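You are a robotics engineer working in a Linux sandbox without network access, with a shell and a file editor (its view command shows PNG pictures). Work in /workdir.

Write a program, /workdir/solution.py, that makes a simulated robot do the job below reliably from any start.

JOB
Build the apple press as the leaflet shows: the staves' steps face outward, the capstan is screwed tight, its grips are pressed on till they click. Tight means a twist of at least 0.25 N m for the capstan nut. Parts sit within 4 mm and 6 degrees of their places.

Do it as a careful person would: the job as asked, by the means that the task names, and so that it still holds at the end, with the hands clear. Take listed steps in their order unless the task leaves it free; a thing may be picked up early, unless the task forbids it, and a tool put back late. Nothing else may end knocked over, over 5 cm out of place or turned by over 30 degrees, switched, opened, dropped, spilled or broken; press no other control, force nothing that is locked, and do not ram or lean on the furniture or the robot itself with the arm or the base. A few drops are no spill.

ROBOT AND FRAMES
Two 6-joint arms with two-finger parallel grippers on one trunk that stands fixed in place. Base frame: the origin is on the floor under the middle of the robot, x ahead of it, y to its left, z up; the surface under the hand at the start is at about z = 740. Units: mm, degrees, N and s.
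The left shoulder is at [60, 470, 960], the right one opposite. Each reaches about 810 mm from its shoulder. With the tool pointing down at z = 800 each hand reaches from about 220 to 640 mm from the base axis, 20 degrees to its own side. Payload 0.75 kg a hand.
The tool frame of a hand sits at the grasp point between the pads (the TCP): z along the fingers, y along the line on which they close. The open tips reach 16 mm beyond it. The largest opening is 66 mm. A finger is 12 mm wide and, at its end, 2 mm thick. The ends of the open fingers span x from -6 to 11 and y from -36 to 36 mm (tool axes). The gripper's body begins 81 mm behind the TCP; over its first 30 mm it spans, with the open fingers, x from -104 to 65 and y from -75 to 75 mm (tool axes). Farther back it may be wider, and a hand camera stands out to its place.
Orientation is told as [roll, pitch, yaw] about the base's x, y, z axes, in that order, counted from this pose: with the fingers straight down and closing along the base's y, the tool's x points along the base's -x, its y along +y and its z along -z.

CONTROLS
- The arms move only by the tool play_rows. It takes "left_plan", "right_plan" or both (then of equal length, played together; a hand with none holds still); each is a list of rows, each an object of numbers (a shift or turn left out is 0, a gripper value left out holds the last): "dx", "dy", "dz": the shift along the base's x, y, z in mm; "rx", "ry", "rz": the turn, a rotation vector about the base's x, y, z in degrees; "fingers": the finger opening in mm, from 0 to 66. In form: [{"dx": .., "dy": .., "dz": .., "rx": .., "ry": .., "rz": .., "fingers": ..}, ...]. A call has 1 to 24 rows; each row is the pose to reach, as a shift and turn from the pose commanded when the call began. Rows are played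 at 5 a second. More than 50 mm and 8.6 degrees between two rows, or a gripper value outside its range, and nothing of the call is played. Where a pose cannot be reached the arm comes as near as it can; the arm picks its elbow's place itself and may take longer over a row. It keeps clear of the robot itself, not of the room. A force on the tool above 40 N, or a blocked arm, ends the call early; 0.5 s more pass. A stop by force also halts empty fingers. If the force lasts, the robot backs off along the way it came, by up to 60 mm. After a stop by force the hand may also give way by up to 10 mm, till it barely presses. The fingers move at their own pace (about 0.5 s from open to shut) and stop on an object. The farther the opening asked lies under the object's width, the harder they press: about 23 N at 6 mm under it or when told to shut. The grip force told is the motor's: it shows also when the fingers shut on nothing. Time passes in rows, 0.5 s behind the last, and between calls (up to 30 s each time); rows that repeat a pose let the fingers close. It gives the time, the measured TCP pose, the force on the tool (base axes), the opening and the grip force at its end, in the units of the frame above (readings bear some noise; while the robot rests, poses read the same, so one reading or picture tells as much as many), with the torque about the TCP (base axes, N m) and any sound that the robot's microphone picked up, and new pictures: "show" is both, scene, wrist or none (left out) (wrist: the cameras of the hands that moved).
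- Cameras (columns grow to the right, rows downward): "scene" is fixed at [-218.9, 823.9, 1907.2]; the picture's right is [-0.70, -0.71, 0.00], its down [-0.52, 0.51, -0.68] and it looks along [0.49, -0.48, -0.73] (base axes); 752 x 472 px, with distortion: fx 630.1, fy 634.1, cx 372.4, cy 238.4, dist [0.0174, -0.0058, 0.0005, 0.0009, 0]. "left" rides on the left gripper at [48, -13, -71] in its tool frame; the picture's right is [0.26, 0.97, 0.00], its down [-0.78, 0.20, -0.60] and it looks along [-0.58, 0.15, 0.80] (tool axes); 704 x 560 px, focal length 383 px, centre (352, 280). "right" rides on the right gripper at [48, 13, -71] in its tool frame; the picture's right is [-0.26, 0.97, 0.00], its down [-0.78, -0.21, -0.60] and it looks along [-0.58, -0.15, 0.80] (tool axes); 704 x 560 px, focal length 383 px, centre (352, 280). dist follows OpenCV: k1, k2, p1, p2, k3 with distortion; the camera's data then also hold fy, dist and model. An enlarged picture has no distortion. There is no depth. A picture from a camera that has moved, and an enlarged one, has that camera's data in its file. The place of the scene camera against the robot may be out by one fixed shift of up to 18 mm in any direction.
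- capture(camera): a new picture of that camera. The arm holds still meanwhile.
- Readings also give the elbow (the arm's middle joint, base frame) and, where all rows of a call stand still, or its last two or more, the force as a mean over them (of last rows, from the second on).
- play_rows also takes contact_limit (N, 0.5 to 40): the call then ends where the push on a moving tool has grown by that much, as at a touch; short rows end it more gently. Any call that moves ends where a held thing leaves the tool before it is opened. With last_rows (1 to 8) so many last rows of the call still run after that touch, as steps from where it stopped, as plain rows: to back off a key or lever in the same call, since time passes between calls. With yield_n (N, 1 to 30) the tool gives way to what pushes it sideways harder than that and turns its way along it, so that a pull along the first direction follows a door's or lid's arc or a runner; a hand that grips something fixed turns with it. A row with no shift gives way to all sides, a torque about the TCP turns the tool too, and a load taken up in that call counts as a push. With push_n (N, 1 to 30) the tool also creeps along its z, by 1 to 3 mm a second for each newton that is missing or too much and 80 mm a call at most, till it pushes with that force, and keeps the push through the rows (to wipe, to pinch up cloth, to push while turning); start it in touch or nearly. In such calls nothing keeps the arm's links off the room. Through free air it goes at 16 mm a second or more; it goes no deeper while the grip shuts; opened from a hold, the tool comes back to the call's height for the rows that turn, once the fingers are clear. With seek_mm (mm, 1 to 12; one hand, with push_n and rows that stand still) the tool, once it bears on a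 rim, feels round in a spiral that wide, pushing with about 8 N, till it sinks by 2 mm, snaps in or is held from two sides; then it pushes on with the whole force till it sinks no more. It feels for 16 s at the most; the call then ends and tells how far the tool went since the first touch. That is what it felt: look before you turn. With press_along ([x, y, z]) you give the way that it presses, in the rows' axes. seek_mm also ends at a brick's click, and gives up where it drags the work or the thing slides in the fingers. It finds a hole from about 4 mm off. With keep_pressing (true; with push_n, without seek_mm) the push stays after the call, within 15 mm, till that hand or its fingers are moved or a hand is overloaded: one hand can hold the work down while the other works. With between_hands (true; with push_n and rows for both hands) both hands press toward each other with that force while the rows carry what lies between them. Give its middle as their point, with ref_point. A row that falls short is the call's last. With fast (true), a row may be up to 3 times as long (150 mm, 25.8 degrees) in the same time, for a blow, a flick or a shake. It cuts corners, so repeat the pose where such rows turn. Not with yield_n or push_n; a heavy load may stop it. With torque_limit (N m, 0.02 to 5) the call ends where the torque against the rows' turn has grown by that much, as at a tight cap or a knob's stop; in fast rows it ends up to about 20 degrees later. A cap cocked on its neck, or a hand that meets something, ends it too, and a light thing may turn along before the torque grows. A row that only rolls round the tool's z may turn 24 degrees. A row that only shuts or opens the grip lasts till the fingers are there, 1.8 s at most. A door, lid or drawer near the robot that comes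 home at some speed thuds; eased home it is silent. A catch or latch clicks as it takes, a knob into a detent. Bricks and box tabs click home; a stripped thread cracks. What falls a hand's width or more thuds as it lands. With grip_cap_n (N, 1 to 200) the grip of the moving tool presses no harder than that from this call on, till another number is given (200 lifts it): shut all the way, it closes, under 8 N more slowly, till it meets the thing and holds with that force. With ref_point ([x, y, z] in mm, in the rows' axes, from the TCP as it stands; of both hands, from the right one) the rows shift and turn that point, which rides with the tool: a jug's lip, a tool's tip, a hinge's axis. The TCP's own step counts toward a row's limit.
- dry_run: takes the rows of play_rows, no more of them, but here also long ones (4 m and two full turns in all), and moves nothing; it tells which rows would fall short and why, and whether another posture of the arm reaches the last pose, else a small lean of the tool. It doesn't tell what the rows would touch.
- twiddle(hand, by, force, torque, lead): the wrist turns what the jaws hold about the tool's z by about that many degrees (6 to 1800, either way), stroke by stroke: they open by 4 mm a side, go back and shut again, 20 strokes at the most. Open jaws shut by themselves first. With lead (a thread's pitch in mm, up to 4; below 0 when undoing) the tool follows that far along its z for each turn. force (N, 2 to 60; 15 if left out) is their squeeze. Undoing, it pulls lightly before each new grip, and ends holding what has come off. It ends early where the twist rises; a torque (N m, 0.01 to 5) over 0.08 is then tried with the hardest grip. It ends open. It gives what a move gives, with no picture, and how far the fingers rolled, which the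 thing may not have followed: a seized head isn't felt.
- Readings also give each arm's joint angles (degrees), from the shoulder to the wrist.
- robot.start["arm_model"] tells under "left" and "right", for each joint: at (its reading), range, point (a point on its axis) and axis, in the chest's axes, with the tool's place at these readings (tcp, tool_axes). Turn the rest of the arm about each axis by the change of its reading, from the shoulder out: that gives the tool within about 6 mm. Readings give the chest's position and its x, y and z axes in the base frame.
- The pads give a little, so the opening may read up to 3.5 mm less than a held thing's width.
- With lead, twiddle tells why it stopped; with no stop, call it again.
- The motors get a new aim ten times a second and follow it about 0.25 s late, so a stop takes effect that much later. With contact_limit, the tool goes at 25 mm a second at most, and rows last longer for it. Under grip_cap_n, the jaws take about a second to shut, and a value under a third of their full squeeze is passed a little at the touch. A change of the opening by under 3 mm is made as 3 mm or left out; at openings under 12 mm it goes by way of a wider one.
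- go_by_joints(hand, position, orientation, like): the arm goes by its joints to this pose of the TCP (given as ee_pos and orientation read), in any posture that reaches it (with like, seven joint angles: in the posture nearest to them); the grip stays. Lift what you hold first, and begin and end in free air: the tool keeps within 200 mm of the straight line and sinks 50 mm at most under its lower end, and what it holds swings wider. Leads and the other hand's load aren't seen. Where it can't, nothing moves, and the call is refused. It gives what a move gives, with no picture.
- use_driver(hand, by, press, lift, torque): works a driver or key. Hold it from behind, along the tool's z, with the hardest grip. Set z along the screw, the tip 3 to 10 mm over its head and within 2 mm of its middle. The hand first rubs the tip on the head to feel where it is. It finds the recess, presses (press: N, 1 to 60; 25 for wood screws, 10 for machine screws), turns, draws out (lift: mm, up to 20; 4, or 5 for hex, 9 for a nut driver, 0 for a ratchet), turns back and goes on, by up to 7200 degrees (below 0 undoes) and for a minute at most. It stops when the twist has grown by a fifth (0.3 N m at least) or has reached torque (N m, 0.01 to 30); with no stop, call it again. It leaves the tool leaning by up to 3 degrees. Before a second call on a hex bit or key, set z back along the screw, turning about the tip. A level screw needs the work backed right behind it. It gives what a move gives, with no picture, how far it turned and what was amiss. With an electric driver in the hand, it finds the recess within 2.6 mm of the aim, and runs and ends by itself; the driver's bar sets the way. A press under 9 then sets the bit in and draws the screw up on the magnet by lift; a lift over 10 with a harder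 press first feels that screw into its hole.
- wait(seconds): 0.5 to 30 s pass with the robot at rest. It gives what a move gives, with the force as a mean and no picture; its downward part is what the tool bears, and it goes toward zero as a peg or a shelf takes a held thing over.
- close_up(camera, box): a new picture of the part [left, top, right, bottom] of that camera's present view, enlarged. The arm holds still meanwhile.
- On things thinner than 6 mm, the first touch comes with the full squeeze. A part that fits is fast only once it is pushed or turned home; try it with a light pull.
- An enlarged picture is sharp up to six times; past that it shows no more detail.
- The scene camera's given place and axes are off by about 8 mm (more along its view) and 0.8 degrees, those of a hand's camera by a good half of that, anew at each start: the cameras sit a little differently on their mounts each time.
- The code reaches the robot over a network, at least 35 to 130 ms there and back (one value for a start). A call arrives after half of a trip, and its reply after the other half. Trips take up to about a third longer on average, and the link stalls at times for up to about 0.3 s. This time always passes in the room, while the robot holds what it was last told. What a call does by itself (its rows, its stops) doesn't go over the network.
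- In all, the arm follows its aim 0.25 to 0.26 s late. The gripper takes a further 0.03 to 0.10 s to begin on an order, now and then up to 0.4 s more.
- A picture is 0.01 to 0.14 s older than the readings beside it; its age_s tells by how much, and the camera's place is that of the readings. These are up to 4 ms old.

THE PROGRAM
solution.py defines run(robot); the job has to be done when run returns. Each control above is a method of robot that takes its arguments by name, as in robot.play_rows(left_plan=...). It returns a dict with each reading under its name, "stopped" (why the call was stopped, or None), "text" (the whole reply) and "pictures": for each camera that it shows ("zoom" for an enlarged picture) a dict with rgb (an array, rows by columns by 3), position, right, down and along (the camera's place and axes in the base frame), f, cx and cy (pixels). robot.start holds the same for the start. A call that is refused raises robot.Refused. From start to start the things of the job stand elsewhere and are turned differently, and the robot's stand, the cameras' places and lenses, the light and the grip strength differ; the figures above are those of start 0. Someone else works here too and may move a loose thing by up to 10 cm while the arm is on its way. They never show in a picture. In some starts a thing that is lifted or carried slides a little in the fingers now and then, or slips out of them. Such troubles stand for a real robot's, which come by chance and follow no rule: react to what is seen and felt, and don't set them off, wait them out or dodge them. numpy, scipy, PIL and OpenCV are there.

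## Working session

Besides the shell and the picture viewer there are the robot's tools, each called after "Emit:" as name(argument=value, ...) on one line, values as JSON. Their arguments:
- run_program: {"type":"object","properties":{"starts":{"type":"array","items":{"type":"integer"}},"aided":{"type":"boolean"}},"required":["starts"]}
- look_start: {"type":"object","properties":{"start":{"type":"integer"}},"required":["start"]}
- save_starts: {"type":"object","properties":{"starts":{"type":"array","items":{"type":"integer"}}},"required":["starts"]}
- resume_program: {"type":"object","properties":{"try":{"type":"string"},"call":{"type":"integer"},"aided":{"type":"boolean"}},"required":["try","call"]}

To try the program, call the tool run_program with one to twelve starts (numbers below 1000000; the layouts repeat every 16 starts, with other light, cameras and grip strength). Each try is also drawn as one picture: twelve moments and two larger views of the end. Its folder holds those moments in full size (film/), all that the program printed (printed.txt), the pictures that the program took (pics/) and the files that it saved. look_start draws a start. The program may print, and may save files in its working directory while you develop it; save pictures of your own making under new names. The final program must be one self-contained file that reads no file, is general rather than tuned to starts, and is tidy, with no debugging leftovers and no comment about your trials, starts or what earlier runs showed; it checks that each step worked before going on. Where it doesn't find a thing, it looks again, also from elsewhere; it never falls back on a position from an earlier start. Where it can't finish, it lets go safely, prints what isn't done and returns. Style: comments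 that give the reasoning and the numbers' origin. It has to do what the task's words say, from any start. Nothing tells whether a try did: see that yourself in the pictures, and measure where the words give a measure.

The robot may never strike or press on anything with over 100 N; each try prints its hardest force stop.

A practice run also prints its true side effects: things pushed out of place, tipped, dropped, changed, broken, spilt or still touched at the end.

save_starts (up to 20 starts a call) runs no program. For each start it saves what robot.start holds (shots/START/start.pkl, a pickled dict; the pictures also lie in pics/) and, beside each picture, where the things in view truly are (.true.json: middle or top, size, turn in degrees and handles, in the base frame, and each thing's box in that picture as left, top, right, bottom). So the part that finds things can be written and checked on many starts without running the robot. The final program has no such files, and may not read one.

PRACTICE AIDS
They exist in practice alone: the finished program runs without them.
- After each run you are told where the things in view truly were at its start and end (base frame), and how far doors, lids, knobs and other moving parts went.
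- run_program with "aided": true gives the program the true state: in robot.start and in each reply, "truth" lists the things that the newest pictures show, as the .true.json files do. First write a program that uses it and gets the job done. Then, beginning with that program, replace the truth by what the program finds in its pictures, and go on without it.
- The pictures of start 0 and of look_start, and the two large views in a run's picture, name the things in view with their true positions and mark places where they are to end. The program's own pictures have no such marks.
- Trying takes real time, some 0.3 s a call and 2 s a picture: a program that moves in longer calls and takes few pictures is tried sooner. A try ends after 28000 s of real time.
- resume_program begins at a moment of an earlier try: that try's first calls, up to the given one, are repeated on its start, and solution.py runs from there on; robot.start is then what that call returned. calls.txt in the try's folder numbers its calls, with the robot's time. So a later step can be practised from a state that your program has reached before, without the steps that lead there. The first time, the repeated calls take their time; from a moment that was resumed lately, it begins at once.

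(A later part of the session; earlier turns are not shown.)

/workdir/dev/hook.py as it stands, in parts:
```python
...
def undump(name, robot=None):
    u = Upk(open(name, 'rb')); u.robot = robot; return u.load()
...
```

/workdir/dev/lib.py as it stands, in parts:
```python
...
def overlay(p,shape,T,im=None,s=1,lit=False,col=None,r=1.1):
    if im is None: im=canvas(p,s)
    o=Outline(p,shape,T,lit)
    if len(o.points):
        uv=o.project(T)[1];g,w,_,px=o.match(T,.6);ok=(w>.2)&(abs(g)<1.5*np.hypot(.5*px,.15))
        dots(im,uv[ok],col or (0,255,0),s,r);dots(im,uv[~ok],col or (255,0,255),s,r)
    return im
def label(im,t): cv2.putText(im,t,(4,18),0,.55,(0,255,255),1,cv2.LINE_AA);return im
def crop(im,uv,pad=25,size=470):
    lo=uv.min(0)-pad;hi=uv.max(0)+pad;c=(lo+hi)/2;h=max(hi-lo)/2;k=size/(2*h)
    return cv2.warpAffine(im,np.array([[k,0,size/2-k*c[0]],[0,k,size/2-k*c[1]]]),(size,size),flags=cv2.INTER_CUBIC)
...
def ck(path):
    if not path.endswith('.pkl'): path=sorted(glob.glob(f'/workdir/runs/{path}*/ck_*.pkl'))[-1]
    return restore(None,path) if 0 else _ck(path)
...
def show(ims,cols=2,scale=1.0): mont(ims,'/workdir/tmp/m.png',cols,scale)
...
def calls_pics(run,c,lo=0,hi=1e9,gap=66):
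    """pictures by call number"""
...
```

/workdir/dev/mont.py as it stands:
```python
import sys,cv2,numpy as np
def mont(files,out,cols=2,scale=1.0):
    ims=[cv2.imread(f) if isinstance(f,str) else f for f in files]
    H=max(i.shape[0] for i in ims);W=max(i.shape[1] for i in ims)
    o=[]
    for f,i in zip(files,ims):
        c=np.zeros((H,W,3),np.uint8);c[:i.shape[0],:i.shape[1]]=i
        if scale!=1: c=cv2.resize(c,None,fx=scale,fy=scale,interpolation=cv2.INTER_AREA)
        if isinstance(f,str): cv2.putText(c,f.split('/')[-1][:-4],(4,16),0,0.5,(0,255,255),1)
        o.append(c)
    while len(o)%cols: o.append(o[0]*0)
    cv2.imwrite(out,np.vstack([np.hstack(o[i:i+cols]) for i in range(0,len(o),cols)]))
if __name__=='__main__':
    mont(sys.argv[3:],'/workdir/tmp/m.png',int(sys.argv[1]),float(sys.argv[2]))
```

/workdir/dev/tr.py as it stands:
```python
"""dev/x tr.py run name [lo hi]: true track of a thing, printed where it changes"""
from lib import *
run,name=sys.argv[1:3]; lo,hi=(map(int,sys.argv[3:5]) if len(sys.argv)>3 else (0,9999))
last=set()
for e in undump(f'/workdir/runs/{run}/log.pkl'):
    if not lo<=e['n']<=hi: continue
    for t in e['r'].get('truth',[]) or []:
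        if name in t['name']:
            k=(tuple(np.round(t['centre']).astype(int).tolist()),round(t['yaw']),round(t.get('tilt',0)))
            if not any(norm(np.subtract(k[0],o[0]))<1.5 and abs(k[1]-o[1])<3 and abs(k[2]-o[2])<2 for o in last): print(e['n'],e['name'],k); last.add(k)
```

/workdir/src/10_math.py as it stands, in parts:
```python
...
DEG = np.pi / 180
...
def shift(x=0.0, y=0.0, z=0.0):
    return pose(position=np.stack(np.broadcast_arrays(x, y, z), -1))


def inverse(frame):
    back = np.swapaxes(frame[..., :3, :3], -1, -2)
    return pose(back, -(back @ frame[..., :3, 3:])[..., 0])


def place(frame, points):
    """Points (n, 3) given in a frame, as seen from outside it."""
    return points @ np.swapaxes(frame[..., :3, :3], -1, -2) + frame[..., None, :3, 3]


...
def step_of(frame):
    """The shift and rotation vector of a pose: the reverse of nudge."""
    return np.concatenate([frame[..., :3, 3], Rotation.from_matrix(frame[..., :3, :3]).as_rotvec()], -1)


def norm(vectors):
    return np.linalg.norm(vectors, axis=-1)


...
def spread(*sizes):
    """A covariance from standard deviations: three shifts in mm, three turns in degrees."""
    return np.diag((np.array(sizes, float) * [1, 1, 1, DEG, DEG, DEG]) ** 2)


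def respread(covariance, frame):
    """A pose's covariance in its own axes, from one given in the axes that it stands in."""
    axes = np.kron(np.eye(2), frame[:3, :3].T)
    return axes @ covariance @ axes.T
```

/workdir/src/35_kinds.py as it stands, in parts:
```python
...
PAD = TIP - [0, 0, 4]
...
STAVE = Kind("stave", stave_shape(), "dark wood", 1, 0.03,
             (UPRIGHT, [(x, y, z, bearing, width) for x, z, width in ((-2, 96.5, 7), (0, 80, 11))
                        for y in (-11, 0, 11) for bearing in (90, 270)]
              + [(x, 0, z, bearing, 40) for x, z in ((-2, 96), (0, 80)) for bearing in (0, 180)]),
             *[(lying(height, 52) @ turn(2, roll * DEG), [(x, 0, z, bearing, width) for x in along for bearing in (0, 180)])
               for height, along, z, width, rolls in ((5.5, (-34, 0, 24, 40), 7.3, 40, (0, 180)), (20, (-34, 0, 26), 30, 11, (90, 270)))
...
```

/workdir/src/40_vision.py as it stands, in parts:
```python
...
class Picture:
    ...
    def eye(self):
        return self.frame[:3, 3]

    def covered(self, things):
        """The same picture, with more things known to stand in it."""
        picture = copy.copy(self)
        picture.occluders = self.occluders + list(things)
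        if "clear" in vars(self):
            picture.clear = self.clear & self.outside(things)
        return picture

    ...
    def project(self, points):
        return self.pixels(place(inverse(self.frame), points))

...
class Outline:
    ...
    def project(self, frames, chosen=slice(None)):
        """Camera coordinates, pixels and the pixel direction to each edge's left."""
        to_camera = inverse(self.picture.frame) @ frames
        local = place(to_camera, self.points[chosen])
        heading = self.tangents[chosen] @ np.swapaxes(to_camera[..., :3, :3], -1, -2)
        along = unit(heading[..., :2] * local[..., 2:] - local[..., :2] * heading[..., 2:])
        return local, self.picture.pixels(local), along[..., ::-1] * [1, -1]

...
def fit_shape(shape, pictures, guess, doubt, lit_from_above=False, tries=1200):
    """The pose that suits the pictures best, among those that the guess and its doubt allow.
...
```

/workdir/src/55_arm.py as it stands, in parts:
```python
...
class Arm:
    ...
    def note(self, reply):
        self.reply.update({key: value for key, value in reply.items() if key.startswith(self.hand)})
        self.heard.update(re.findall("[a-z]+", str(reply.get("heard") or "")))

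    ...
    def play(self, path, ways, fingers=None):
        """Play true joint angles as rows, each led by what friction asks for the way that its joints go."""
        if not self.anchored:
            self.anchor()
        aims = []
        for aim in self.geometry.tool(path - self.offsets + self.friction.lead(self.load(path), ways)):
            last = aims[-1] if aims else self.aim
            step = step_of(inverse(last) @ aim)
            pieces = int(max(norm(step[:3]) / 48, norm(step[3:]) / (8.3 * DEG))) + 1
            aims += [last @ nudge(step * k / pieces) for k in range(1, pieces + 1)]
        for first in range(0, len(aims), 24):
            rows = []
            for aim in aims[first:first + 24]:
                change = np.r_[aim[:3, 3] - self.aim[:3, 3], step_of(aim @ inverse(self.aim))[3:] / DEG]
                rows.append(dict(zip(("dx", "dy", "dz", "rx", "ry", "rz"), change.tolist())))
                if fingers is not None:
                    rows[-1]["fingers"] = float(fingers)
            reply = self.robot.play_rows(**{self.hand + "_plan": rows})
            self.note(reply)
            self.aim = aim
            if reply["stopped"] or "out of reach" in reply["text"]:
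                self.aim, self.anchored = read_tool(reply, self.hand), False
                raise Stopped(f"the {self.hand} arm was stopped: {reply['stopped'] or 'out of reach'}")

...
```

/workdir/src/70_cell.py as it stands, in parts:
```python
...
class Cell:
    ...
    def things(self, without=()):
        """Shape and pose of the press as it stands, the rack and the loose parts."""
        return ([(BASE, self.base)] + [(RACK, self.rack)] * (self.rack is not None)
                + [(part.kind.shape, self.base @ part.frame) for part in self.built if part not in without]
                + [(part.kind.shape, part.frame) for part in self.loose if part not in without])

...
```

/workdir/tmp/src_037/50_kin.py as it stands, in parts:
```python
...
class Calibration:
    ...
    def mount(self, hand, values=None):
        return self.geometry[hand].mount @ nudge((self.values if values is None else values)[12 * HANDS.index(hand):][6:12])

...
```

View /workdir/tmp/m.png

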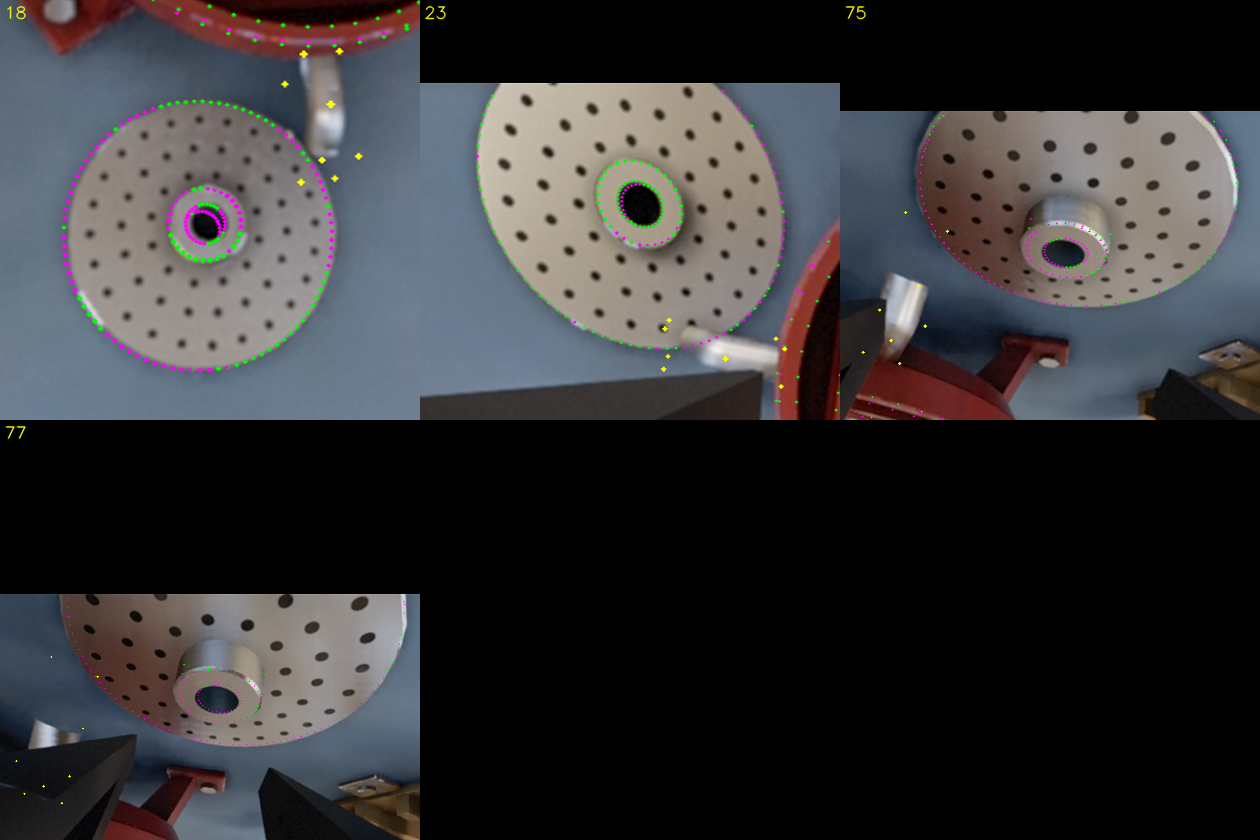

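```bash
cd /workdir && cat src/47_*
```

```text
# ---------------------------------------------------------------- finding a part that lies anyhow

def family(paint):
    return "any wood" if "wood" in paint else paint


def render(picture, things):
    """Per pixel: one over the depth of the nearest of these things, its number counted from 1, and its face's normal."""
    width, height = picture.size
    nearness, owner = np.zeros((height, width), np.float32), np.zeros((height, width), np.uint8)
    normals = np.zeros((height, width, 3), np.float32)
    across, down = ((np.arange(size) - centre) / picture.focal for size, centre in zip(picture.size, picture.centre))
    for number, (shape, frame) in enumerate(things, 1):
        local = place(inverse(picture.frame) @ frame, shape.faces)
        local = local[(dot(face_normals(local), local[:, 0]) < -0.01) & (local[..., 2].min(1) > 5)]
        for face, normal, corners in zip(local, face_normals(local), picture.pixels(local)):
            (left, top), (right, bottom) = np.clip([corners.min(0), corners.max(0) + 2], 0, picture.size).astype(int)
            if left < right and top < bottom:
                mask, window = np.zeros((bottom - top, right - left), np.uint8), np.s_[top:bottom, left:right]
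                cv2.fillConvexPoly(mask, np.round(16 * (corners - [left, top])).astype(np.int32), 1, shift=4)
                plane = (normal[0] * across[left:right] + normal[1] * down[top:bottom, None] + normal[2]) / (normal @ face[0])
                plane = mask * plane.clip(1 / face[:, 2].max(), 1 / face[:, 2].min())
                nearer = plane > nearness[window]
                nearness[window][nearer], owner[window][nearer], normals[window][nearer] = plane[nearer], number, normal
    return nearness, owner, normals


class Clues:
    """What a picture shows of a kind's paint, and of edges, that the known things don't explain."""

    def __init__(self, picture, kind, things, table_top):
        self.picture, self.shape = picture, kind.shape
        self.nearness, owner, normals = render(picture, things)

        def span(values):
            return cv2.morphologyEx(values, cv2.MORPH_GRADIENT, np.ones((3, 3)))

        borders = (span(owner) > 0) | (span(normals).max(2) > 0.4) | (span(self.nearness) > 0.04 * self.nearness)
        self.unexplained = cv2.dilate(borders.astype(np.uint8), np.ones((3, 3))) == 0
        # The evidence is 1 for the part's paint where another is due, -1 for that other, and 0 where the two are alike.
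        paints = np.array(["table"] + [family(PAINT_OF.get(shape, "any wood")) for shape, _ in things])
        pixels = np.indices(picture.size // 2).T * 2.0
        due = sum(picture.image.suits(paint, pixels) * (paints == paint)[owner[::2, ::2]] for paint in set(paints))
        evidence = picture.image.suits(family(kind.paint), pixels) - np.maximum(due, picture.image.suits("table", pixels))
        # The floor round the table has the colour of wood.
        counts = self.unexplained & ((owner > 0) | (render(picture, [table_top])[0] > 0))
        self.evidence = np.where(counts[::2, ::2], evidence, np.minimum(evidence, 0)).astype(np.float32)

    @cached_property
    def distances(self):
        return edges_of(self.picture.image).distances(np.pi, self.unexplained)

    def look_up(self, local):
        """For points in the camera's frame: row, column, and whether they lie in plain view."""
        column, row = np.moveaxis(np.round(self.picture.pixels(local).clip(0, self.picture.size - 1)).astype(int), -1, 0)
        return row, column, (self.picture.clear[row, column] > 0) & (self.nearness[row, column] * (local[..., 2] - 3) < 1)

    def edge_scores(self, frames, slack):
        """For many poses, the share of the outline that has an edge within slack mm, less what chance gives."""
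        edges = self.shape.edges[RANDOM.permutation(len(self.shape.edges))[:200]]
        points, tangents, left, right = edges[dot(np.cross(edges[:, 2], edges[:, 3]), edges[:, 1]) > 0].transpose(1, 0, 2)
        to_camera = inverse(self.picture.frame) @ frames
        left_seen, right_seen = (inverse(to_camera)[:, :3, 3] @ side.T > dot(side, points) for side in (left, right))
        which, k = np.nonzero((left_seen != right_seen) | left_seen & (dot(left, right) < 0.85))
        local, heading = place(to_camera, points)[which, k], (tangents @ to_camera[:, :3, :3].transpose(0, 2, 1))[which, k]
        along = heading[:, :2] * local[:, 2:] - local[:, :2] * heading[:, 2:]
        layer = np.round(np.arctan2(-along[:, 0], along[:, 1]) * len(self.distances) / np.pi).astype(int) % len(self.distances)
        row, column, seen = self.look_up(local)
        near = np.maximum(1 - self.distances[layer, row, column] / 4 / np.clip(slack * self.picture.focal / local[:, 2], 2, 60), 0)
        return np.bincount(which, seen * (near - 0.2), len(frames)) * len(frames) / len(which)


def paint_evidence(clues, points):
    """Whether the part fills these points, from -1 to 1. One picture that sees past a point outweighs three that don't."""
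    total, views = np.zeros((2,) + points.shape[:-1])
    for clue in clues:
        row, column, seen = clue.look_up(place(inverse(clue.picture.frame), points))
        evidence = clue.evidence[row // 2, column // 2] * seen
        total, views = total + np.minimum(evidence, 3 * evidence), views + seen
    return np.maximum(total / np.maximum(views, 2), -1)


def suspects(kind, clues, relief, low, high, count):
    """The places, likeliest first, at which a kind's paint lies unexplained on the table or on top of things."""
    grid = level_grid(low, high, 0.0, 4)
    grid[..., 2] = relief.height(grid)
    best = np.max([paint_evidence(clues, grid + rise * UP) for rise in (2, 7, 14, 24)], 0).clip(0)
    best = cv2.GaussianBlur(best * (grid[..., 2] < relief.table + 200), (0, 0), kind.shape.radius / 8)
    found = []
    while len(found) < count and best.max() > 0.03:
        found.append(grid[np.unravel_index(best.argmax(), best.shape)] + 10 * UP)
        best[norm((grid - found[-1])[..., :2]) < kind.shape.radius + 25] = 0
    return found


def hunt(kind, clues, relief, spot, step=3.0):
    """Likely poses of a part near a spot, the best first.

    Random poses are bred to fill the space that has the part's paint in every picture, and
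    then to lay their outlines on the pictures' edges. They are handled about the part's middle.
    """
    reach, middle = kind.shape.radius + 50, shift(*kind.shape.middle)
    floor = level_grid(spot - reach, spot + reach, relief.table, step)
    top = min(relief.height(floor).max(), relief.table + 180) + 1.5 * kind.shape.radius
    grid = floor[:, :, None] + np.arange(1, top - relief.table, step)[:, None] * UP
    volume = np.where(grid[..., 2] > relief.height(grid) - 3, paint_evidence(clues, grid), -1)
    volume = np.pad(volume, 1, constant_values=-0.7)
    points = place(inverse(middle), kind.points - 1.0 * kind.normals)[RANDOM.permutation(len(kind.points))[:48]]
    extent = np.diag(points.std(0))

    def bulk(frames):
        cells = np.clip((place(frames, points) - grid[0, 0, 0]) / step + 1.5, 0, np.array(volume.shape) - 1).astype(int)
        return volume[cells[..., 0], cells[..., 1], cells[..., 2]].mean(1)

    def unlike(frames, scores, cell, count):
        """The best pose of each cell of a grid over place and attitude, in which a part and its flips fall together."""
        frames = frames[np.argsort(-scores)[:20 * count]]
        attitude = (frames[:, :3, :3] @ extent @ frames[:, :3, :3].transpose(0, 2, 1)).reshape(-1, 9)
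        first = np.unique(np.round(np.c_[frames[:, :3, 3], attitude] / cell), axis=0, return_index=True)[1]
        return frames[np.sort(first)[:count]]

    def bred(frames, sway, count):
        steps = RANDOM.normal(size=(count, 6)) * sway * np.repeat([1, 1.5 / kind.shape.radius], 3) * RANDOM.uniform(0.3, 1, (count, 1))
        return np.r_[frames, frames[RANDOM.integers(len(frames), size=count)] @ nudge(steps)]

    # Half of the poses start from the usual ways of lying, half from any attitude.
    count, chance = 30000, np.maximum(volume[1:-1, 1:-1, 1:-1].ravel() + 0.05, 1e-4) ** 2
    attitudes = np.r_[turn(2, RANDOM.uniform(0, 2 * np.pi, count)) @ pose(kind.rests[RANDOM.integers(len(kind.rests), size=count), :3, :3]),
                      pose(Rotation.from_quat(RANDOM.normal(size=(count, 4))).as_matrix())]
    frames = (pose(position=grid.reshape(-1, 3)[RANDOM.choice(len(chance), 2 * count, p=chance / chance.sum())])
              @ attitudes @ pose(position=-points[RANDOM.integers(len(points), size=2 * count)]))
    for sway in (9, 6):
        frames = bred(unlike(frames, bulk(frames), 12, 1500), sway, count)
    frames = unlike(frames, bulk(frames), 5, 6000)
    for slack in (7, 6, 5, 4, 3, 2.5, 2, 1.5):
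        scores = sum(clue.edge_scores(frames @ inverse(middle), slack) for clue in clues) / len(clues) + 0.3 * bulk(frames)
        best = unlike(frames, scores, 1.5 * slack, 30 * int(slack))
        frames = bred(best, 0.7 * slack, 3000)
    return unlike(best, -np.arange(len(best)), 12, 3) @ inverse(middle)


def flip_fits(kind, pictures, frame):
    """Fits held close to a pose and to each of its flips, so that they differ only in the edges that tell these apart."""
    return [refine(kind.shape, pictures, guess, guess, spread(*[0.3] * 6), (0.6,)) for guess in map(kind.plain, frame @ kind.flips)]


def fit_any_way(kind, pictures, frame, table):
    """The best fit near a pose or any of its flips. If one that lies level on the table is nearly as good, that is taken."""
    guesses = [kind.plain(guess) for guess in frame @ kind.flips]
    doubt = spread(1.5, 1.5, 1.5, 3, 3, 0.1 if kind.sides == ROUND else 3)
    choices = [(1.0, fit_shape(kind.shape, pictures, guess, doubt, tries=400)) for guess in guesses]
    for guess in guesses:
        level = kind.levelled(guess, table)
        if kind.astray(guess, level) < 12:
            choices.append((1.15, fit_shape(kind.shape, pictures, level, resting_doubt(kind, level, 2, 4), tries=400)))
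    fit = max(choices, key=lambda choice: choice[0] * choice[1].surplus)[1]
    return max(flip_fits(kind, pictures, fit.frame), key=lambda fit: fit.surplus)


def plausibility(kind, clues, relief, fit):
    """A fit's share of edges found, less what speaks against it: wrong paint, cutting into things, or floating."""
    points = place(fit.frame, kind.points - 1.0 * kind.normals)
    above = points[:, 2] - relief.height(points)
    return (fit.share * min(fit.count / 100, 1) + 0.3 * min(paint_evidence(clues, points).mean(), 0.2)
            - 2 * np.mean(above < -5) - 0.03 * max(relief.clearance(points).min() - 5, 0))
```

```bash
cd /workdir && grep -v '^ *$' runs/040_start53/printed.txt | sed -n '/^== #358/,/^== #469/p' | cut -c1-130 | head -60;  grep -v '^ *$' runs/040_start53/printed.txt | sed -n '/^== #508/,/^== #6[0-9][0-9]/p' | cut -c1-130 | head -70; dev/x tr.py 040_start53 stave 356 620 | tail -n +9 | cut -c1-60 | awk '{printf "%s; ", $0}' | sed 's/play_rows//g; s/capture//g'
```

```text
== #358 t=943 cpu=60 stand a stave in a slot (11)
  #358 plan stave left final 1.0 w 11 at [392. 292. 746.] lean 30/30
     fit measure stave 0.82/94 [-0.3  0.7 -0.1] [-0. -0. -0.]
     fit measure stave 0.53/83 [-3.6 -3.4 -0.5] [ 0.1 -0.1  0.2]
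     fit approach stave 0.72/83 [ 0.4  0.1 -0.1] [-0.  -0.2  0. ]
    #371 taken gap 5.9
     fit check_hold stave 0.38/68 [ 0.3 -3.6 -0.1] [-2.6  0.2 -0.3]
     fit check_hold stave 0.50/44 [ 1.1 -4.3 -6.6] [-3.9 -6.   1.4]
     fit sight_base base 0.62/122 [-0.   0.3 -0.4] [-0. -0.  0.]
     fit check_hold stave 0.65/41 [-0.2 -0.2 -0.3] [-0.2  0.1 -0.3]
     fit sight_base base 0.62/130 [ 0.2  0.1 -0.5] [-0.  0.  0.]
     settle [ 0.8 -1.1  5.9]
     fit check_hold stave 0.74/42 [ 0.2  0.6 -0.3] [ 0.2 -0.1 -0.5]
     fit sight_base base 0.63/124 [ 0.1  0.2 -0.1] [ 0. -0.  0.]
     settle [ 1.3 -1.6  4.5]
     fit check_hold stave 0.67/42 [-0.3  0.5  0. ] [0.2 0.1 0.4]
     fit sight_base base 0.60/126 [-0.1 -0.2  0.2] [ 0. -0.  0.]
     settle [ 1.2 -1.6  5.3]
     fit check_hold stave 0.67/46 [-0.8  5.3 -0.1] [3.2 0.5 0.7]
     fit sight_base base 0.61/127 [-0.2 -0.1  0.1] [ 0. -0.  0.]
     fit check_hold stave 0.60/44 [-0.5  0.3 -0.1] [0.2 0.3 0.4]
     fit sight_base base 0.67/128 [-0.   0.2 -0.1] [ 0. -0. -0.]
     fit check_hold stave 0.63/47 [-0.7  2.4 -0.2] [1.3 0.3 0.2]
     fit sight_base base 0.64/132 [ 0.   0.  -0.1] [ 0. -0.  0.]
     fit check_hold stave 0.58/45 [-0.9  3.7 -0. ] [2.2 0.4 0.4]
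     fit sight_base base 0.63/129 [-0.   0.1 -0.1] [ 0. -0.  0.]
     fit check_hold stave 0.57/46 [-0.2  0.8 -0.1] [ 0.5  0.1 -0. ]
     fit sight_base base 0.65/122 [-0.1  0.1 -0. ] [ 0. -0.  0.]
     fit check_hold stave 0.57/47 [-0.1  0.6  0. ] [ 0.4 -0.2 -0.3]
     fit sight_base base 0.65/123 [ 0.  -0.1 -0.1] [ 0. -0. -0.]
Trying to stand a stave in a slot: the stave doesn't go in.
checkpoint 439 trouble
     fit check_hold stave 0.33/47 [-0.1 -0.6 -0. ] [-0.3  0.1  0.5]
     fit check_hold stave 0.58/58 [ 15.3 -39.2   1.6] [-24.5  -9.1  -2.5]
     settle [-1.6  0.7  1.6]
== #448 t=1135 cpu=65 stand a stave in a slot (11)
  #448 plan stave left final 0.7 w 11 at [346. 212. 746.] lean 30/30
     fit measure stave 0.75/106 [-1.   0.7  0.4] [ 0.   0.1 -0.1]
     fit measure stave 0.50/104 [-11.8   1.7  -0.1] [-0.  -0.4  1.9]
     fit approach stave 0.78/82 [0.5 0.1 0.4] [-0.  -0.3  0.1]
    #459 taken gap 10.1
     fit check_hold stave 0.75/82 [ 0.2 -1.2  0.2] [-0.6 -0.1 -0.1]
     fit sight_base base 0.69/113 [-0.  -0.1 -0. ] [ 0. -0.  0.]
    #466 down [ 0.1 -0.2  1.3] gap 10.1
     fit refit stave 0.81/69 [-0.   0.3  0.1] [-0.1 -0.1 -0.1]
     refit True [-0.  66.2  0.1] yaw 89.9 [-0.1  0.1]
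checkpoint 469 
== #469 t=1180 cpu=68 stand a stave in a slot (10)
== #508 t=1283 cpu=80 stand a stave in a slot (9)
  #508 plan stave left final 1.9 w 11 at [346. 292. 746.] lean 40/40
     fit measure stave 0.84/138 [-0.8  1.   1.1] [-0.  0.  0.]
     fit measure stave 0.53/126 [-0.9  1.9 -2.1] [-0.1 -0.2  0.1]
     fit approach stave 0.83/127 [ 0.1  0.  -0.4] [ 0.  0. -0.]
    #517 taken gap 9.9
     fit check_hold stave 0.93/95 [ 1.4  1.3 -1. ] [ 0.7 -1.  -0.2]
     fit sight_base base 0.62/52 [-0.2 -0.1 -0.6] [ 0. -0. -0.]
     settle [2.  0.5 1.4]
    #529 down [ 0.6 -1.6  4.1] gap 9.9
     fit refit stave 0.81/106 [-1.6  0.7  1.4] [-2.8 -3.2 -0.1]
     refit True [-48.2 -45.9   1.4] yaw -135.1 [-3.2  2.8]
Trying to stand a stave in a slot: the stave doesn't sit in its place.
checkpoint 532 trouble
== #532 t=1343 cpu=82 stand a stave in a slot (9)
  #532 SEARCH stave (110, 220) [485. -40. 846.]
     plaus 0.80  0.81/457 3 [490. -44. 794.] [-0.01  0.1   0.99]
     plaus 0.79  0.81/457 3 [489. -44. 794.] [-0.01  0.1   1.  ]
     plaus 0.80  0.81/457 3 [490. -44. 794.] [-0.01  0.1   0.99]
  #551 SEARCHED True [489.6 -44.1 794.2] [-0.01  0.1   0.99] cpu 89
  #551 plan stave left RELAY>[472. 485.] [0. 0. 1.] 33.1 w 11 at [490. -44. 794.] lean 36/30
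     fit measure stave 0.92/143 [-0.2 -0.   0.1] [-0.   0.1 -0.2]
     fit measure stave 0.42/130 [-2.  -1.9 -0.3] [-3.1  0.4  0.2]
     fit approach stave 0.88/129 [-0.   0.  -0.1] [ 0.  -0.1 -0. ]
    #562 taken gap 9.9
     fit check_hold stave 0.91/128 [ 1.3  0.1 -0.3] [-0.1 -1.1 -0.1]
  #571 plan stave left final 1.0 w 11 at [472. 484. 740.] lean 30/30
     fit measure stave 0.82/169 [-0.4  0.6  0.3] [-0.1  0.   0.1]
     fit measure stave 0.59/160 [-0.4  0.9 -0.9] [-0.1  0.   0.1]
     fit measure capstan grip 0.29/31 [-17.9  13.8   0.4] [-0.  -0.1  0. ]
     fit approach stave 0.83/155 [ 0.3  0.1 -0.1] [-0.1 -0.   0. ]
    #580 taken gap 9.9
     fit check_hold stave 0.91/120 [-0.6  0.4 -0.5] [ 1.3  1.  -0.6]
     fit sight_base base 0.74/71 [-0.3 -0.1 -0.4] [-0. -0. -0.]
    #592 down [ 0.5 -0.6  1.7] gap 9.9
     fit refit stave 0.86/139 [-0.4  0.2 -0.2] [-0.  -0.3 -0.1]
     refit True [-47.  -46.4  -0.2] yaw -135.1 [-0.3  0.1]
checkpoint 595 
== #595 t=1508 cpu=97 stand a stave in a slot (8)
  #595 plan stave left RELAY>[533. 406.] [ 0. -1.  0.] 4.4 w 11 at [483. 212. 766.] lean 10/10
     fit measure stave 0.90/133 [-0.4 -0.1 -0.5] [ 0.  -0.1  0.1]
     fit measure stave 0.69/146 [-0.2  0.  -0. ] [-0.1  0.  -0.1]
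     fit approach stave 0.94/131 [0.1 0.3 0.2] [-0.1  0.  -0. ]
    #607 taken gap 9.9
     fit check_hold stave 0.89/63 [-0.4  0.6  0.1] [ 0.1  0.1 -0.2]
  #615 plan stave left final 1.6 w 7 at [533. 406. 760.] lean 50/40
     fit measure stave 0.92/159 [ 0.1  0.5 -0.3] [-0.1  0.  -0.1]
     fit measure stave 0.67/119 [ 0.4  0.4 -0.3] [-0.1 -0.  -0.2]
     fit approach stave 0.90/141 [ 0.1 -0.1  0.2] [ 0.1  0.  -0.1]
    #627 taken gap 5.9
     fit check_hold stave 0.73/44 [ 1.2 -1.1  0.1] [-0.5 -0.8 -0.3]
     fit sight_base base 0.61/96 [-0.2 -0.1 -0.2] [ 0. -0. -0.]
     settle [ 0.3  2.  -1.9]
     fit check_hold stave 0.81/48 [ 0.6 -2.8  0.6] [-1.3 -0.4  1.1]
     fit sight_base base 0.58/96 [-0.1 -0.1 -0.1] [ 0. -0. -0.]
    #647 down [-0.2 -0.8  1.3] gap 5.9
     fit refit stave 0.75/57 [ 0.1  0.  -0.2] [ 0.  -0.1 -0.1]
     refit True [-65.8   0.   -0.2] yaw 179.9 [-0.1 -0. ]
checkpoint 650 
== #650 t=1646 cpu=106 put the hoop on the staves (7)
371  ((387, 284, 814), -90, 1); 372  ((473, 198, 910), -160, 9); 373  ((529, 67, 864), 180, 1); 373  ((485, 157, 766), -6, 90); 375  ((532, 70, 865), 179, 6); 376  ((532, 69, 868), 179, 6); 378  ((531, 68, 864), 179, 7); 379  ((530, 68, 866), 179, 7); 382  ((529, 69, 864), 179, 8); 383  ((531, 69, 865), 179, 10); 384  ((526, 70, 872), 179, 11); 386  ((528, 68, 868), 180, 11); 388  ((528, 68, 865), 180, 11); 391  ((529, 68, 865), -179, 14); 392  ((523, 70, 867), -179, 16); 394  ((524, 68, 865), -179, 15); 395  ((524, 67, 867), -180, 16); 399  ((527, 67, 865), -180, 18); 400  ((520, 69, 876), -179, 20); 402  ((519, 67, 872), 179, 20); 404  ((519, 68, 864), 178, 19); 409  ((522, 67, 863), 178, 21); 410  ((519, 67, 879), 179, 22); 412  ((518, 64, 864), 178, 22); 413  ((517, 63, 867), 177, 22); 414  ((518, 64, 866), 177, 22);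 415  ((517, 65, 865), 177, 22); 417  ((521, 65, 864), 177, 24); 418  ((517, 65, 879), 178, 25); 420  ((519, 65, 866), 176, 25); 422  ((517, 66, 866), 176, 25); 424  ((518, 65, 868), 176, 25); 425  ((522, 65, 865), 175, 28); 426  ((515, 64, 878), 176, 30); 428  ((516, 62, 866), 176, 29); 429  ((514, 62, 868), 176, 30); 430  ((515, 61, 869), 175, 30); 431  ((517, 60, 865), 175, 32); 432  ((511, 65, 875), 176, 33); 434  ((510, 67, 867), 175, 33); 435  ((508, 68, 868), 176, 33); 437  ((509, 67, 870), 175, 33); 438  ((512, 67, 864), 175, 35); 439  ((508, 66, 879), 175, 36); 440  ((507, 66, 876), 175, 36); 441  ((507, 66, 908), 175, 37); 442  ((527, 309, 879), -105, 38); 443  ((487, 401, 819), -71, 33); 445  ((478, 418, 804), -68, 8); 446  ((479, 418, 795), -68, 8); 447  ((483, 412, 793), -67, 2); 449  ((485, 413, 792), -67, 0); 459  ((344, 211, 833), -90, 0); 460  ((503, 83, 885), -164, 7); 461  ((535, 65, 880), -180, 1); 463  ((535, 66, 869), -180, 0); 465  ((535, 66, 853), -180, 0); 466  ((535, 66, 846), 180, 0); 467  ((535, 66, 844), -180, 0); 494  ((485, 414, 826), -67, 0); 495  ((558, 160, 975), -112, 12); 496  ((442, -21, 961), -146, 9); 497  ((488, 48, 883), -135, 0); 499  ((489, 48, 866), -135, 1); 502  ((490, 47, 868), -135, 1); 504  ((489, 47, 855), -135, 0); 505  ((489, 47, 848), -135, 0); 506  ((489, 47, 844), -135, 0); 516  ((344, 290, 799), -90, 1); 517  ((345, 290, 833), -90, 1); 518  ((338, 143, 878), -101, 4); 519  ((315, -42, 881), -83, 10); 520  ((491, -45, 881), -45, 1); 523  ((491, -46, 869), -45, 0); 524  ((489, -45, 867), -45, 1); 528  ((490, -47, 859), -45, 1); 529  ((489, -47, 850), -45, 1); 530  ((485, -44, 846), -45, 6); 562  ((486, -44, 880), -45, 6); 563  ((526, 33, 988), -48, 6); 564  ((550, 332, 1003), -60, 20); 565  ((491, 465, 840), -88, 5);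 566  ((474, 482, 817), -92, 1); 568  ((474, 481, 799), -91, 0); 569  ((474, 481, 793), -91, 0); 580  ((474, 482, 826), -91, 1); 581  ((511, 363, 870), -86, 14); 582  ((450, 58, 946), -64, 18); 583  ((491, -48, 881), -46, 2); 587  ((488, -47, 868), -45, 1); 591  ((489, -47, 854), -45, 1); 592  ((490, -47, 847), -45, 1); 593  ((487, -47, 845), -45, 1); 595  ((488, -46, 844), -45, 0); 606  ((485, 157, 766), -176, 90); 607  ((487, 157, 799), 164, 90); 608  ((534, 233, 887), -23, 109); 609  ((522, 449, 789), -26, 91); 610  ((520, 454, 786), -71, 90); 612  ((519, 453, 769), -70, 91); 613  ((520, 453, 760), -55, 90); 614  ((520, 453, 760), 164, 90); 
```

```bash
cd /workdir && sed -n '/^class Outline/,$p' src/40_*; sed -n '/^def resting_doubt/,/^def candidates/p;/^def measure/,$p' src/45_*
```

```text
class Outline:
    """The edge samples of a shape that a picture should show when the shape is at a pose."""

    def __init__(self, picture, shape, frame, lit_from_above=False):
        self.picture = picture
        eye = place(inverse(frame), picture.frame[None, :3, 3])[0]
        points, tangents, left, right = shape.edges.transpose(1, 0, 2)
        toward = unit(eye - points)
        left_seen, right_seen = dot(left, toward) > 0, dot(right, toward) > 0
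        convex = dot(np.cross(left, right), tangents) > 0
        contour = (left_seen != right_seen) & convex
        crease = left_seen & right_seen & convex & (dot(left, right) < 0.85)
        # Between faces of one paint the one that looks up more is the brighter, and an
        # upward face is brighter than the hollow behind it.
        lift = np.where(left_seen, left[:, 2], 0.3) - np.where(right_seen, right[:, 2], 0.3)
        sign = np.sign(lift) * (abs(lift) > 0.25) * lit_from_above
        if lit_from_above:
            crease &= abs(lift) > 0.6
        keep = (contour | crease) & (abs(dot(tangents, toward)) < 0.97)
        keep[keep] = picture.sees(place(frame, points[keep]))
        keep[keep] = ~shape.hides(eye, points[keep], 0.2)
        self.points, self.tangents, self.sign = points[keep], tangents[keep], sign[keep]
        self.contour = contour[keep]

    def project(self, frames, chosen=slice(None)):
        """Camera coordinates, pixels and the pixel direction to each edge's left."""
        to_camera = inverse(self.picture.frame) @ frames
        local = place(to_camera, self.points[chosen])
        heading = self.tangents[chosen] @ np.swapaxes(to_camera[..., :3, :3], -1, -2)
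        along = unit(heading[..., :2] * local[..., 2:] - local[..., :2] * heading[..., 2:])
        return local, self.picture.pixels(local), along[..., ::-1] * [1, -1]

    def rough_scores(self, frames, slack):
        """For many poses, the number of samples with a like edge within slack mm."""
        picture, stride = self.picture, len(self.points) // 140 + 1
        chosen = slice(RANDOM.integers(stride), None, stride)
        local, pixels, normals = self.project(frames, chosen)
        sign, count, maps = self.sign[chosen], Edges.DIRECTIONS, edges_of(picture.image).directed
        heading = np.arctan2(normals[..., 1], normals[..., 0]) + np.pi * (sign < 0)
        layer = np.round(heading * count / (2 * np.pi)).astype(int)
        column, row = np.moveaxis(np.round(pixels.clip(0, picture.size - 1)).astype(int), -1, 0)
        distance = np.minimum(maps[layer % count, row, column], maps[(layer + count // 2 * (sign == 0)) % count, row, column])
        near = np.maximum(1 - distance / 4 / np.clip(slack * picture.focal / local[..., 2], 1.5, 60), 0)
        return stride * np.where(picture.holds(pixels, 0), near, 0.3).sum(-1)

    def match(self, frame, slack):
        """Per sample: the gap in mm to the best edge within slack mm, its weight, and how a pose step closes it."""
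        picture, edges = self.picture, edges_of(self.picture.image)
        local, pixels, normals = self.project(frame)
        scale = picture.focal / local[:, 2]
        reach = np.clip(slack * scale, 1.8, 30)
        offsets = np.arange(-np.ceil(reach.max()) - 1.5, np.ceil(reach.max()) + 1.6, 0.5)
        line = pixels[:, None] + normals[:, None] * offsets[:, None]
        beside = normals[:, None, ::-1] * [1.6, -1.6]
        profile = sum(sample(edges.tone, line + k * beside) for k in range(-2, 3)) / 5
        change = profile[:, 2:] - profile[:, :-2]
        slope = np.where(self.sign[:, None] == 0, abs(change).max(2), (change * self.sign[:, None, None]).max(2))
        before, slope, after, offsets = slope[:, :-2], slope[:, 1:-1], slope[:, 2:], offsets[2:-2]
        faint = 0.014 + 0.3 * edges.faint  # the wood's figure, and what the mean along the edge leaves of the grain
        strength = np.maximum(slope - faint, 0)
        strength = strength / (strength + 2 * faint) * ((slope >= before) & (slope > after))
        best = np.argmax(strength * np.maximum(1 - (offsets / (1.2 * reach[:, None])) ** 2, 0), 1)
        rows = np.arange(len(best))
        # In the tone a strong edge lies toward its dark side, so it is placed by the light itself.
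        light = profile[rows[:, None], best[:, None] + np.arange(5), abs(change[rows, best + 1]).argmax(1)[:, None]] ** 3
        (a, b, c), weight = abs(light[:, 2:] - light[:, :-2]).T, strength[rows, best]
        gap = offsets[best] + np.clip(0.25 * (a - c) / np.minimum(a - 2 * b + c, -0.05 * b - 1e-9), -0.9, 0.9)
        pull = np.c_[normals, -dot(normals, local[:, :2]) / local[:, 2]] @ picture.frame[:3, :3].T @ frame[:3, :3]
        weight = weight * (abs(gap) < 1.2 * reach) * picture.holds(pixels)
        return gap / scale, weight, np.c_[pull, np.cross(self.points, pull)], 1 / scale


class Fit:
    """A fitted pose, its covariance, and how many of the samples in view found their edge."""

    def __init__(self, frame, covariance, found, count):
        self.frame, self.covariance, self.found, self.count = frame, covariance, found, count
        self.share = found / max(count, 1)
        self.surplus = found - 0.3 * count  # over chance; unlike the share, it doesn't favour a pose that shows fewer edges


def refine(shape, pictures, frame, guess, doubt, slacks=(1.5, 1.0, 0.6, 0.6), lit_from_above=False):
    """Gauss-Newton on the gaps between a shape's edges and the pictures', held to a guess by its doubt."""
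    prior = np.linalg.inv(doubt)
    outlines = [Outline(picture, shape, frame, lit_from_above) for picture in pictures]
    outlines = [outline for outline in outlines if len(outline.points)]
    if not outlines:
        return Fit(guess, doubt, 0, 0)
    for slack in slacks:
        gap, weight, pull, pixel = (np.concatenate(item) for item in zip(*(o.match(frame, slack) for o in outlines)))
        # An edge is placed to half a pixel, a model's edge to some 0.15 mm.
        noise = np.hypot(0.5 * pixel, 0.15)
        away, step = step_of(inverse(guess) @ frame), np.zeros(6)
        for _ in range(4):
            trust = weight / (1 + ((gap - pull @ step) / np.maximum(noise, slack / 3)) ** 2) ** 2
            # Neighbouring samples share their errors, so each counts as a quarter.
            weighted = pull.T * (trust / noise ** 2 / 4)
            information = weighted @ pull + prior
            step = np.linalg.solve(information, weighted @ gap - prior @ away)
        frame = frame @ nudge(step)
    found = (np.minimum(2 * weight, 1) * np.exp(-0.5 * ((gap - pull @ step) / (1.5 * noise)) ** 2)).sum()
    return Fit(frame, np.linalg.inv(information), found, len(gap))


def fit_shape(shape, pictures, guess, doubt, lit_from_above=False, tries=1200):
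    """The pose that suits the pictures best, among those that the guess and its doubt allow.

    Poses drawn from the doubt are scored, and the best few bred with ever less spread and
    slack; those that still differ are refined.
    """
    root = np.linalg.cholesky(doubt)
    sway = np.sqrt(np.trace(doubt[:3, :3]) + np.trace(doubt[3:, 3:]) * shape.radius ** 2 / 3)
    best, width = np.zeros((1, 6)), 1.2
    while sway * width > 0.8:
        draws = np.r_[best, best[RANDOM.integers(len(best), size=tries)] + width * RANDOM.normal(size=(tries, 6))]
        outlines = [Outline(picture, shape, guess @ nudge(root @ best[0]), lit_from_above) for picture in pictures]
        frames = guess @ nudge(draws @ root.T)
        scores = sum(outline.rough_scores(frames, max(1.0, sway * width / 2.5)) for outline in outlines)
        scores = scores * (1 - 0.002 * dot(draws, draws))
        best, width = distinct(draws[np.argsort(-scores)], width / 2, 24), width * 0.55
    fits = [refine(shape, pictures, guess @ nudge(root @ draw), guess, doubt, lit_from_above=lit_from_above)
            for draw in np.r_[distinct(best, 1.0 / sway, 4), np.zeros((1, 6))]]
    return max(fits, key=lambda fit: fit.found * np.sqrt(fit.share))


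def distinct(ranked, apart, count):
    """The first few of ranked points that lie apart from each other."""
    chosen = []
    while len(ranked) and len(chosen) < count:
        chosen.append(ranked[0])
        ranked = ranked[norm(ranked - ranked[0]) > apart]
    return np.array(chosen)
def resting_doubt(kind, frame, sideways, yaw):
    """The doubt of a part at rest; an upright round one has no yaw to find."""
    spins, tilt = kind.sides == ROUND and abs(frame[2, 2]) > 0.9, 0.4 if kind.is_level(frame) else 2.0
    return respread(spread(sideways, sideways, 1.5, tilt, tilt, 0.1 if spins else yaw), frame)


def reversed_pose(kind, frame):
    """The same place with the part turned end for end about the vertical."""
    middle = place(frame, kind.shape.middle[None])[0]
    return shift(*middle) @ turn(2, np.pi) @ shift(*-middle) @ frame


def measure(kind, pictures, frame, sideways, yaw, visible=0.4):
def measure(kind, pictures, frame, sideways, yaw, visible=0.4):
    """A resting part's fit in the picture that shows it best, or None if it isn't there.
    """A resting part's fit in the picture that shows it best, or None if it isn't there.


    It is tried both ways round where that matters. True parts find over half of their
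    It is tried both ways round where that matters. True parts find over half of their
    edges, chance matches about a third.
    edges, chance matches about a third.
    """
    """
    middle = place(frame, kind.shape.middle[None])[0]
    middle = place(frame, kind.shape.middle[None])[0]
    views = [(paint_share(kind, picture, frame)[1], picture) for picture in pictures]
    views = [(paint_share(kind, picture, frame)[1], picture) for picture in pictures]
    views = sorted((view for view in views if view[0] > visible), key=lambda view: norm(view[1].eye - middle) / view[0] ** 2)
    views = sorted((view for view in views if view[0] > visible), key=lambda view: norm(view[1].eye - middle) / view[0] ** 2)
    guesses = [frame] if kind.sides > 1 and abs(frame[2, 2]) > 0.9 else [frame, reversed_pose(kind, frame)]
    guesses = [frame] if kind.sides > 1 and abs(frame[2, 2]) > 0.9 else [frame, reversed_pose(kind, frame)]
    for _, picture in views[:3]:
    for _, picture in views[:3]:
        fits = [fit_shape(kind.shape, [picture], guess, resting_doubt(kind, guess, sideways, yaw)) for guess in guesses]
        fits = [fit_shape(kind.shape, [picture], guess, resting_doubt(kind, guess, sideways, yaw)) for guess in guesses]
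        fit = fits[-1] if fits[-1].surplus > fits[0].surplus + CLEAR_LEAD else fits[0]
        fit = fits[-1] if fits[-1].surplus > fits[0].surplus + CLEAR_LEAD else fits[0]
        if fit.share > 0.47 and paint_share(kind, picture, fit.frame)[0] > 0.45:
        if fit.share > 0.47 and paint_share(kind, picture, fit.frame)[0] > 0.45:
            return fit
            return fit
    return None
    return None
```

```bash
cd /workdir && cat > /tmp/e.py <<'E'
from lib import *
c=ck('/workdir/runs/040_start53/ck_0358.pkl'); log=undump('/workdir/runs/040_start53/log.pkl')
arm=c.arms['left']
for e in log[367:374]: print(e['n'],e['name'],e['r'].get('left_finger_gap'),e['r'].get('left_ee_pos'),e['r'].get('left_grasp_force'),e['r'].get('heard'))
arm.note(log[369]['r']); s=min(c.loose,key=lambda p:norm(p.frame[:2,3]-[392,292])); held=inverse(arm.tool)@s.frame; c.loose.remove(s)
ims=[]
for n,p in calls_pics('040_start53',c,372,378,6):
    tool=p.frame@inverse(c.calibration.mount('left')); pc=p.covered(c.things())
    for drop in (0,6,12,18,24):
        lever = np.eye(6); lever[:3, 3:] = np.cross(np.eye(3), held[:3, 3] - PAD).T
        doubt = respread(lever @ spread(3, 0.6, 3, 1.5, 6, 1.5) @ lever.T, held)
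        f=fit_shape(STAVE.shape,[pc],shift(z=-drop)@tool@held,doubt)
        print(n,drop,'%.2f/%d %.1f'%(f.share,f.count,f.surplus),(f.frame-tool@held)[:3,3].round(1),(step_of(f.frame@inverse(tool@held))[3:]/DEG).round(1))
        if drop in (0,6,18): ims.append(label(crop(overlay(pc,STAVE.shape,f.frame,s=2),2*p.project(place(tool@held,STAVE.points)),60,400),'%d %d'%(n,drop)))
show(ims,3)
E
dev/x /tmp/e.py
```

```text
368 play_rows 26.9 [392.0, 273.3, 836.7] 0.0 None
369 play_rows 26.9 [389.8, 274.6, 836.3] 0.1 None
370 play_rows 10.1 [389.6, 274.5, 836.4] 31.1 None
371 play_rows 5.9 [387.2, 275.2, 870.2] 30.5 None
372 play_rows 5.9 [465.6, 183.3, 964.8] 31.4 None
373 play_rows 5.9 [520.2, 65.0, 920.7] 31.1 None
374 capture None None None None
374 0 0.53/56 12.9 [ 0.7  5.4 -0.9] [ 3.4 -5.5  0.8]
374 6 0.63/42 13.9 [ 2.4 -2.5 -8.7] [-2.2 -5.9  0.4]
374 12 0.63/46 15.4 [  2.6  -2.7 -12. ] [-2.  -5.8  0.2]
374 18 0.62/45 14.3 [  2.2  -2.9 -16.2] [-1.6 -5.1 -0.1]
374 24 0.44/54 7.3 [ -1.9   0.6 -22.4] [ 1.1  0.8 -1.2]
377 0 0.35/72 3.8 [-2.5 -0.2  1.2] [-0.2  1.7  0.5]
377 6 0.66/46 16.4 [  0.8  -1.8 -10.1] [-2.1 -0.8 -0.1]
377 12 0.68/47 17.8 [  1.9  -1.9 -13.8] [-1.9 -5.7  0.3]
377 18 0.72/47 19.7 [  3.   -1.9 -18. ] [-1.6 -6.5  0.3]
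377 24 0.60/47 14.0 [  2.5  -1.9 -23.2] [-1.2 -5.8  0.1]
```

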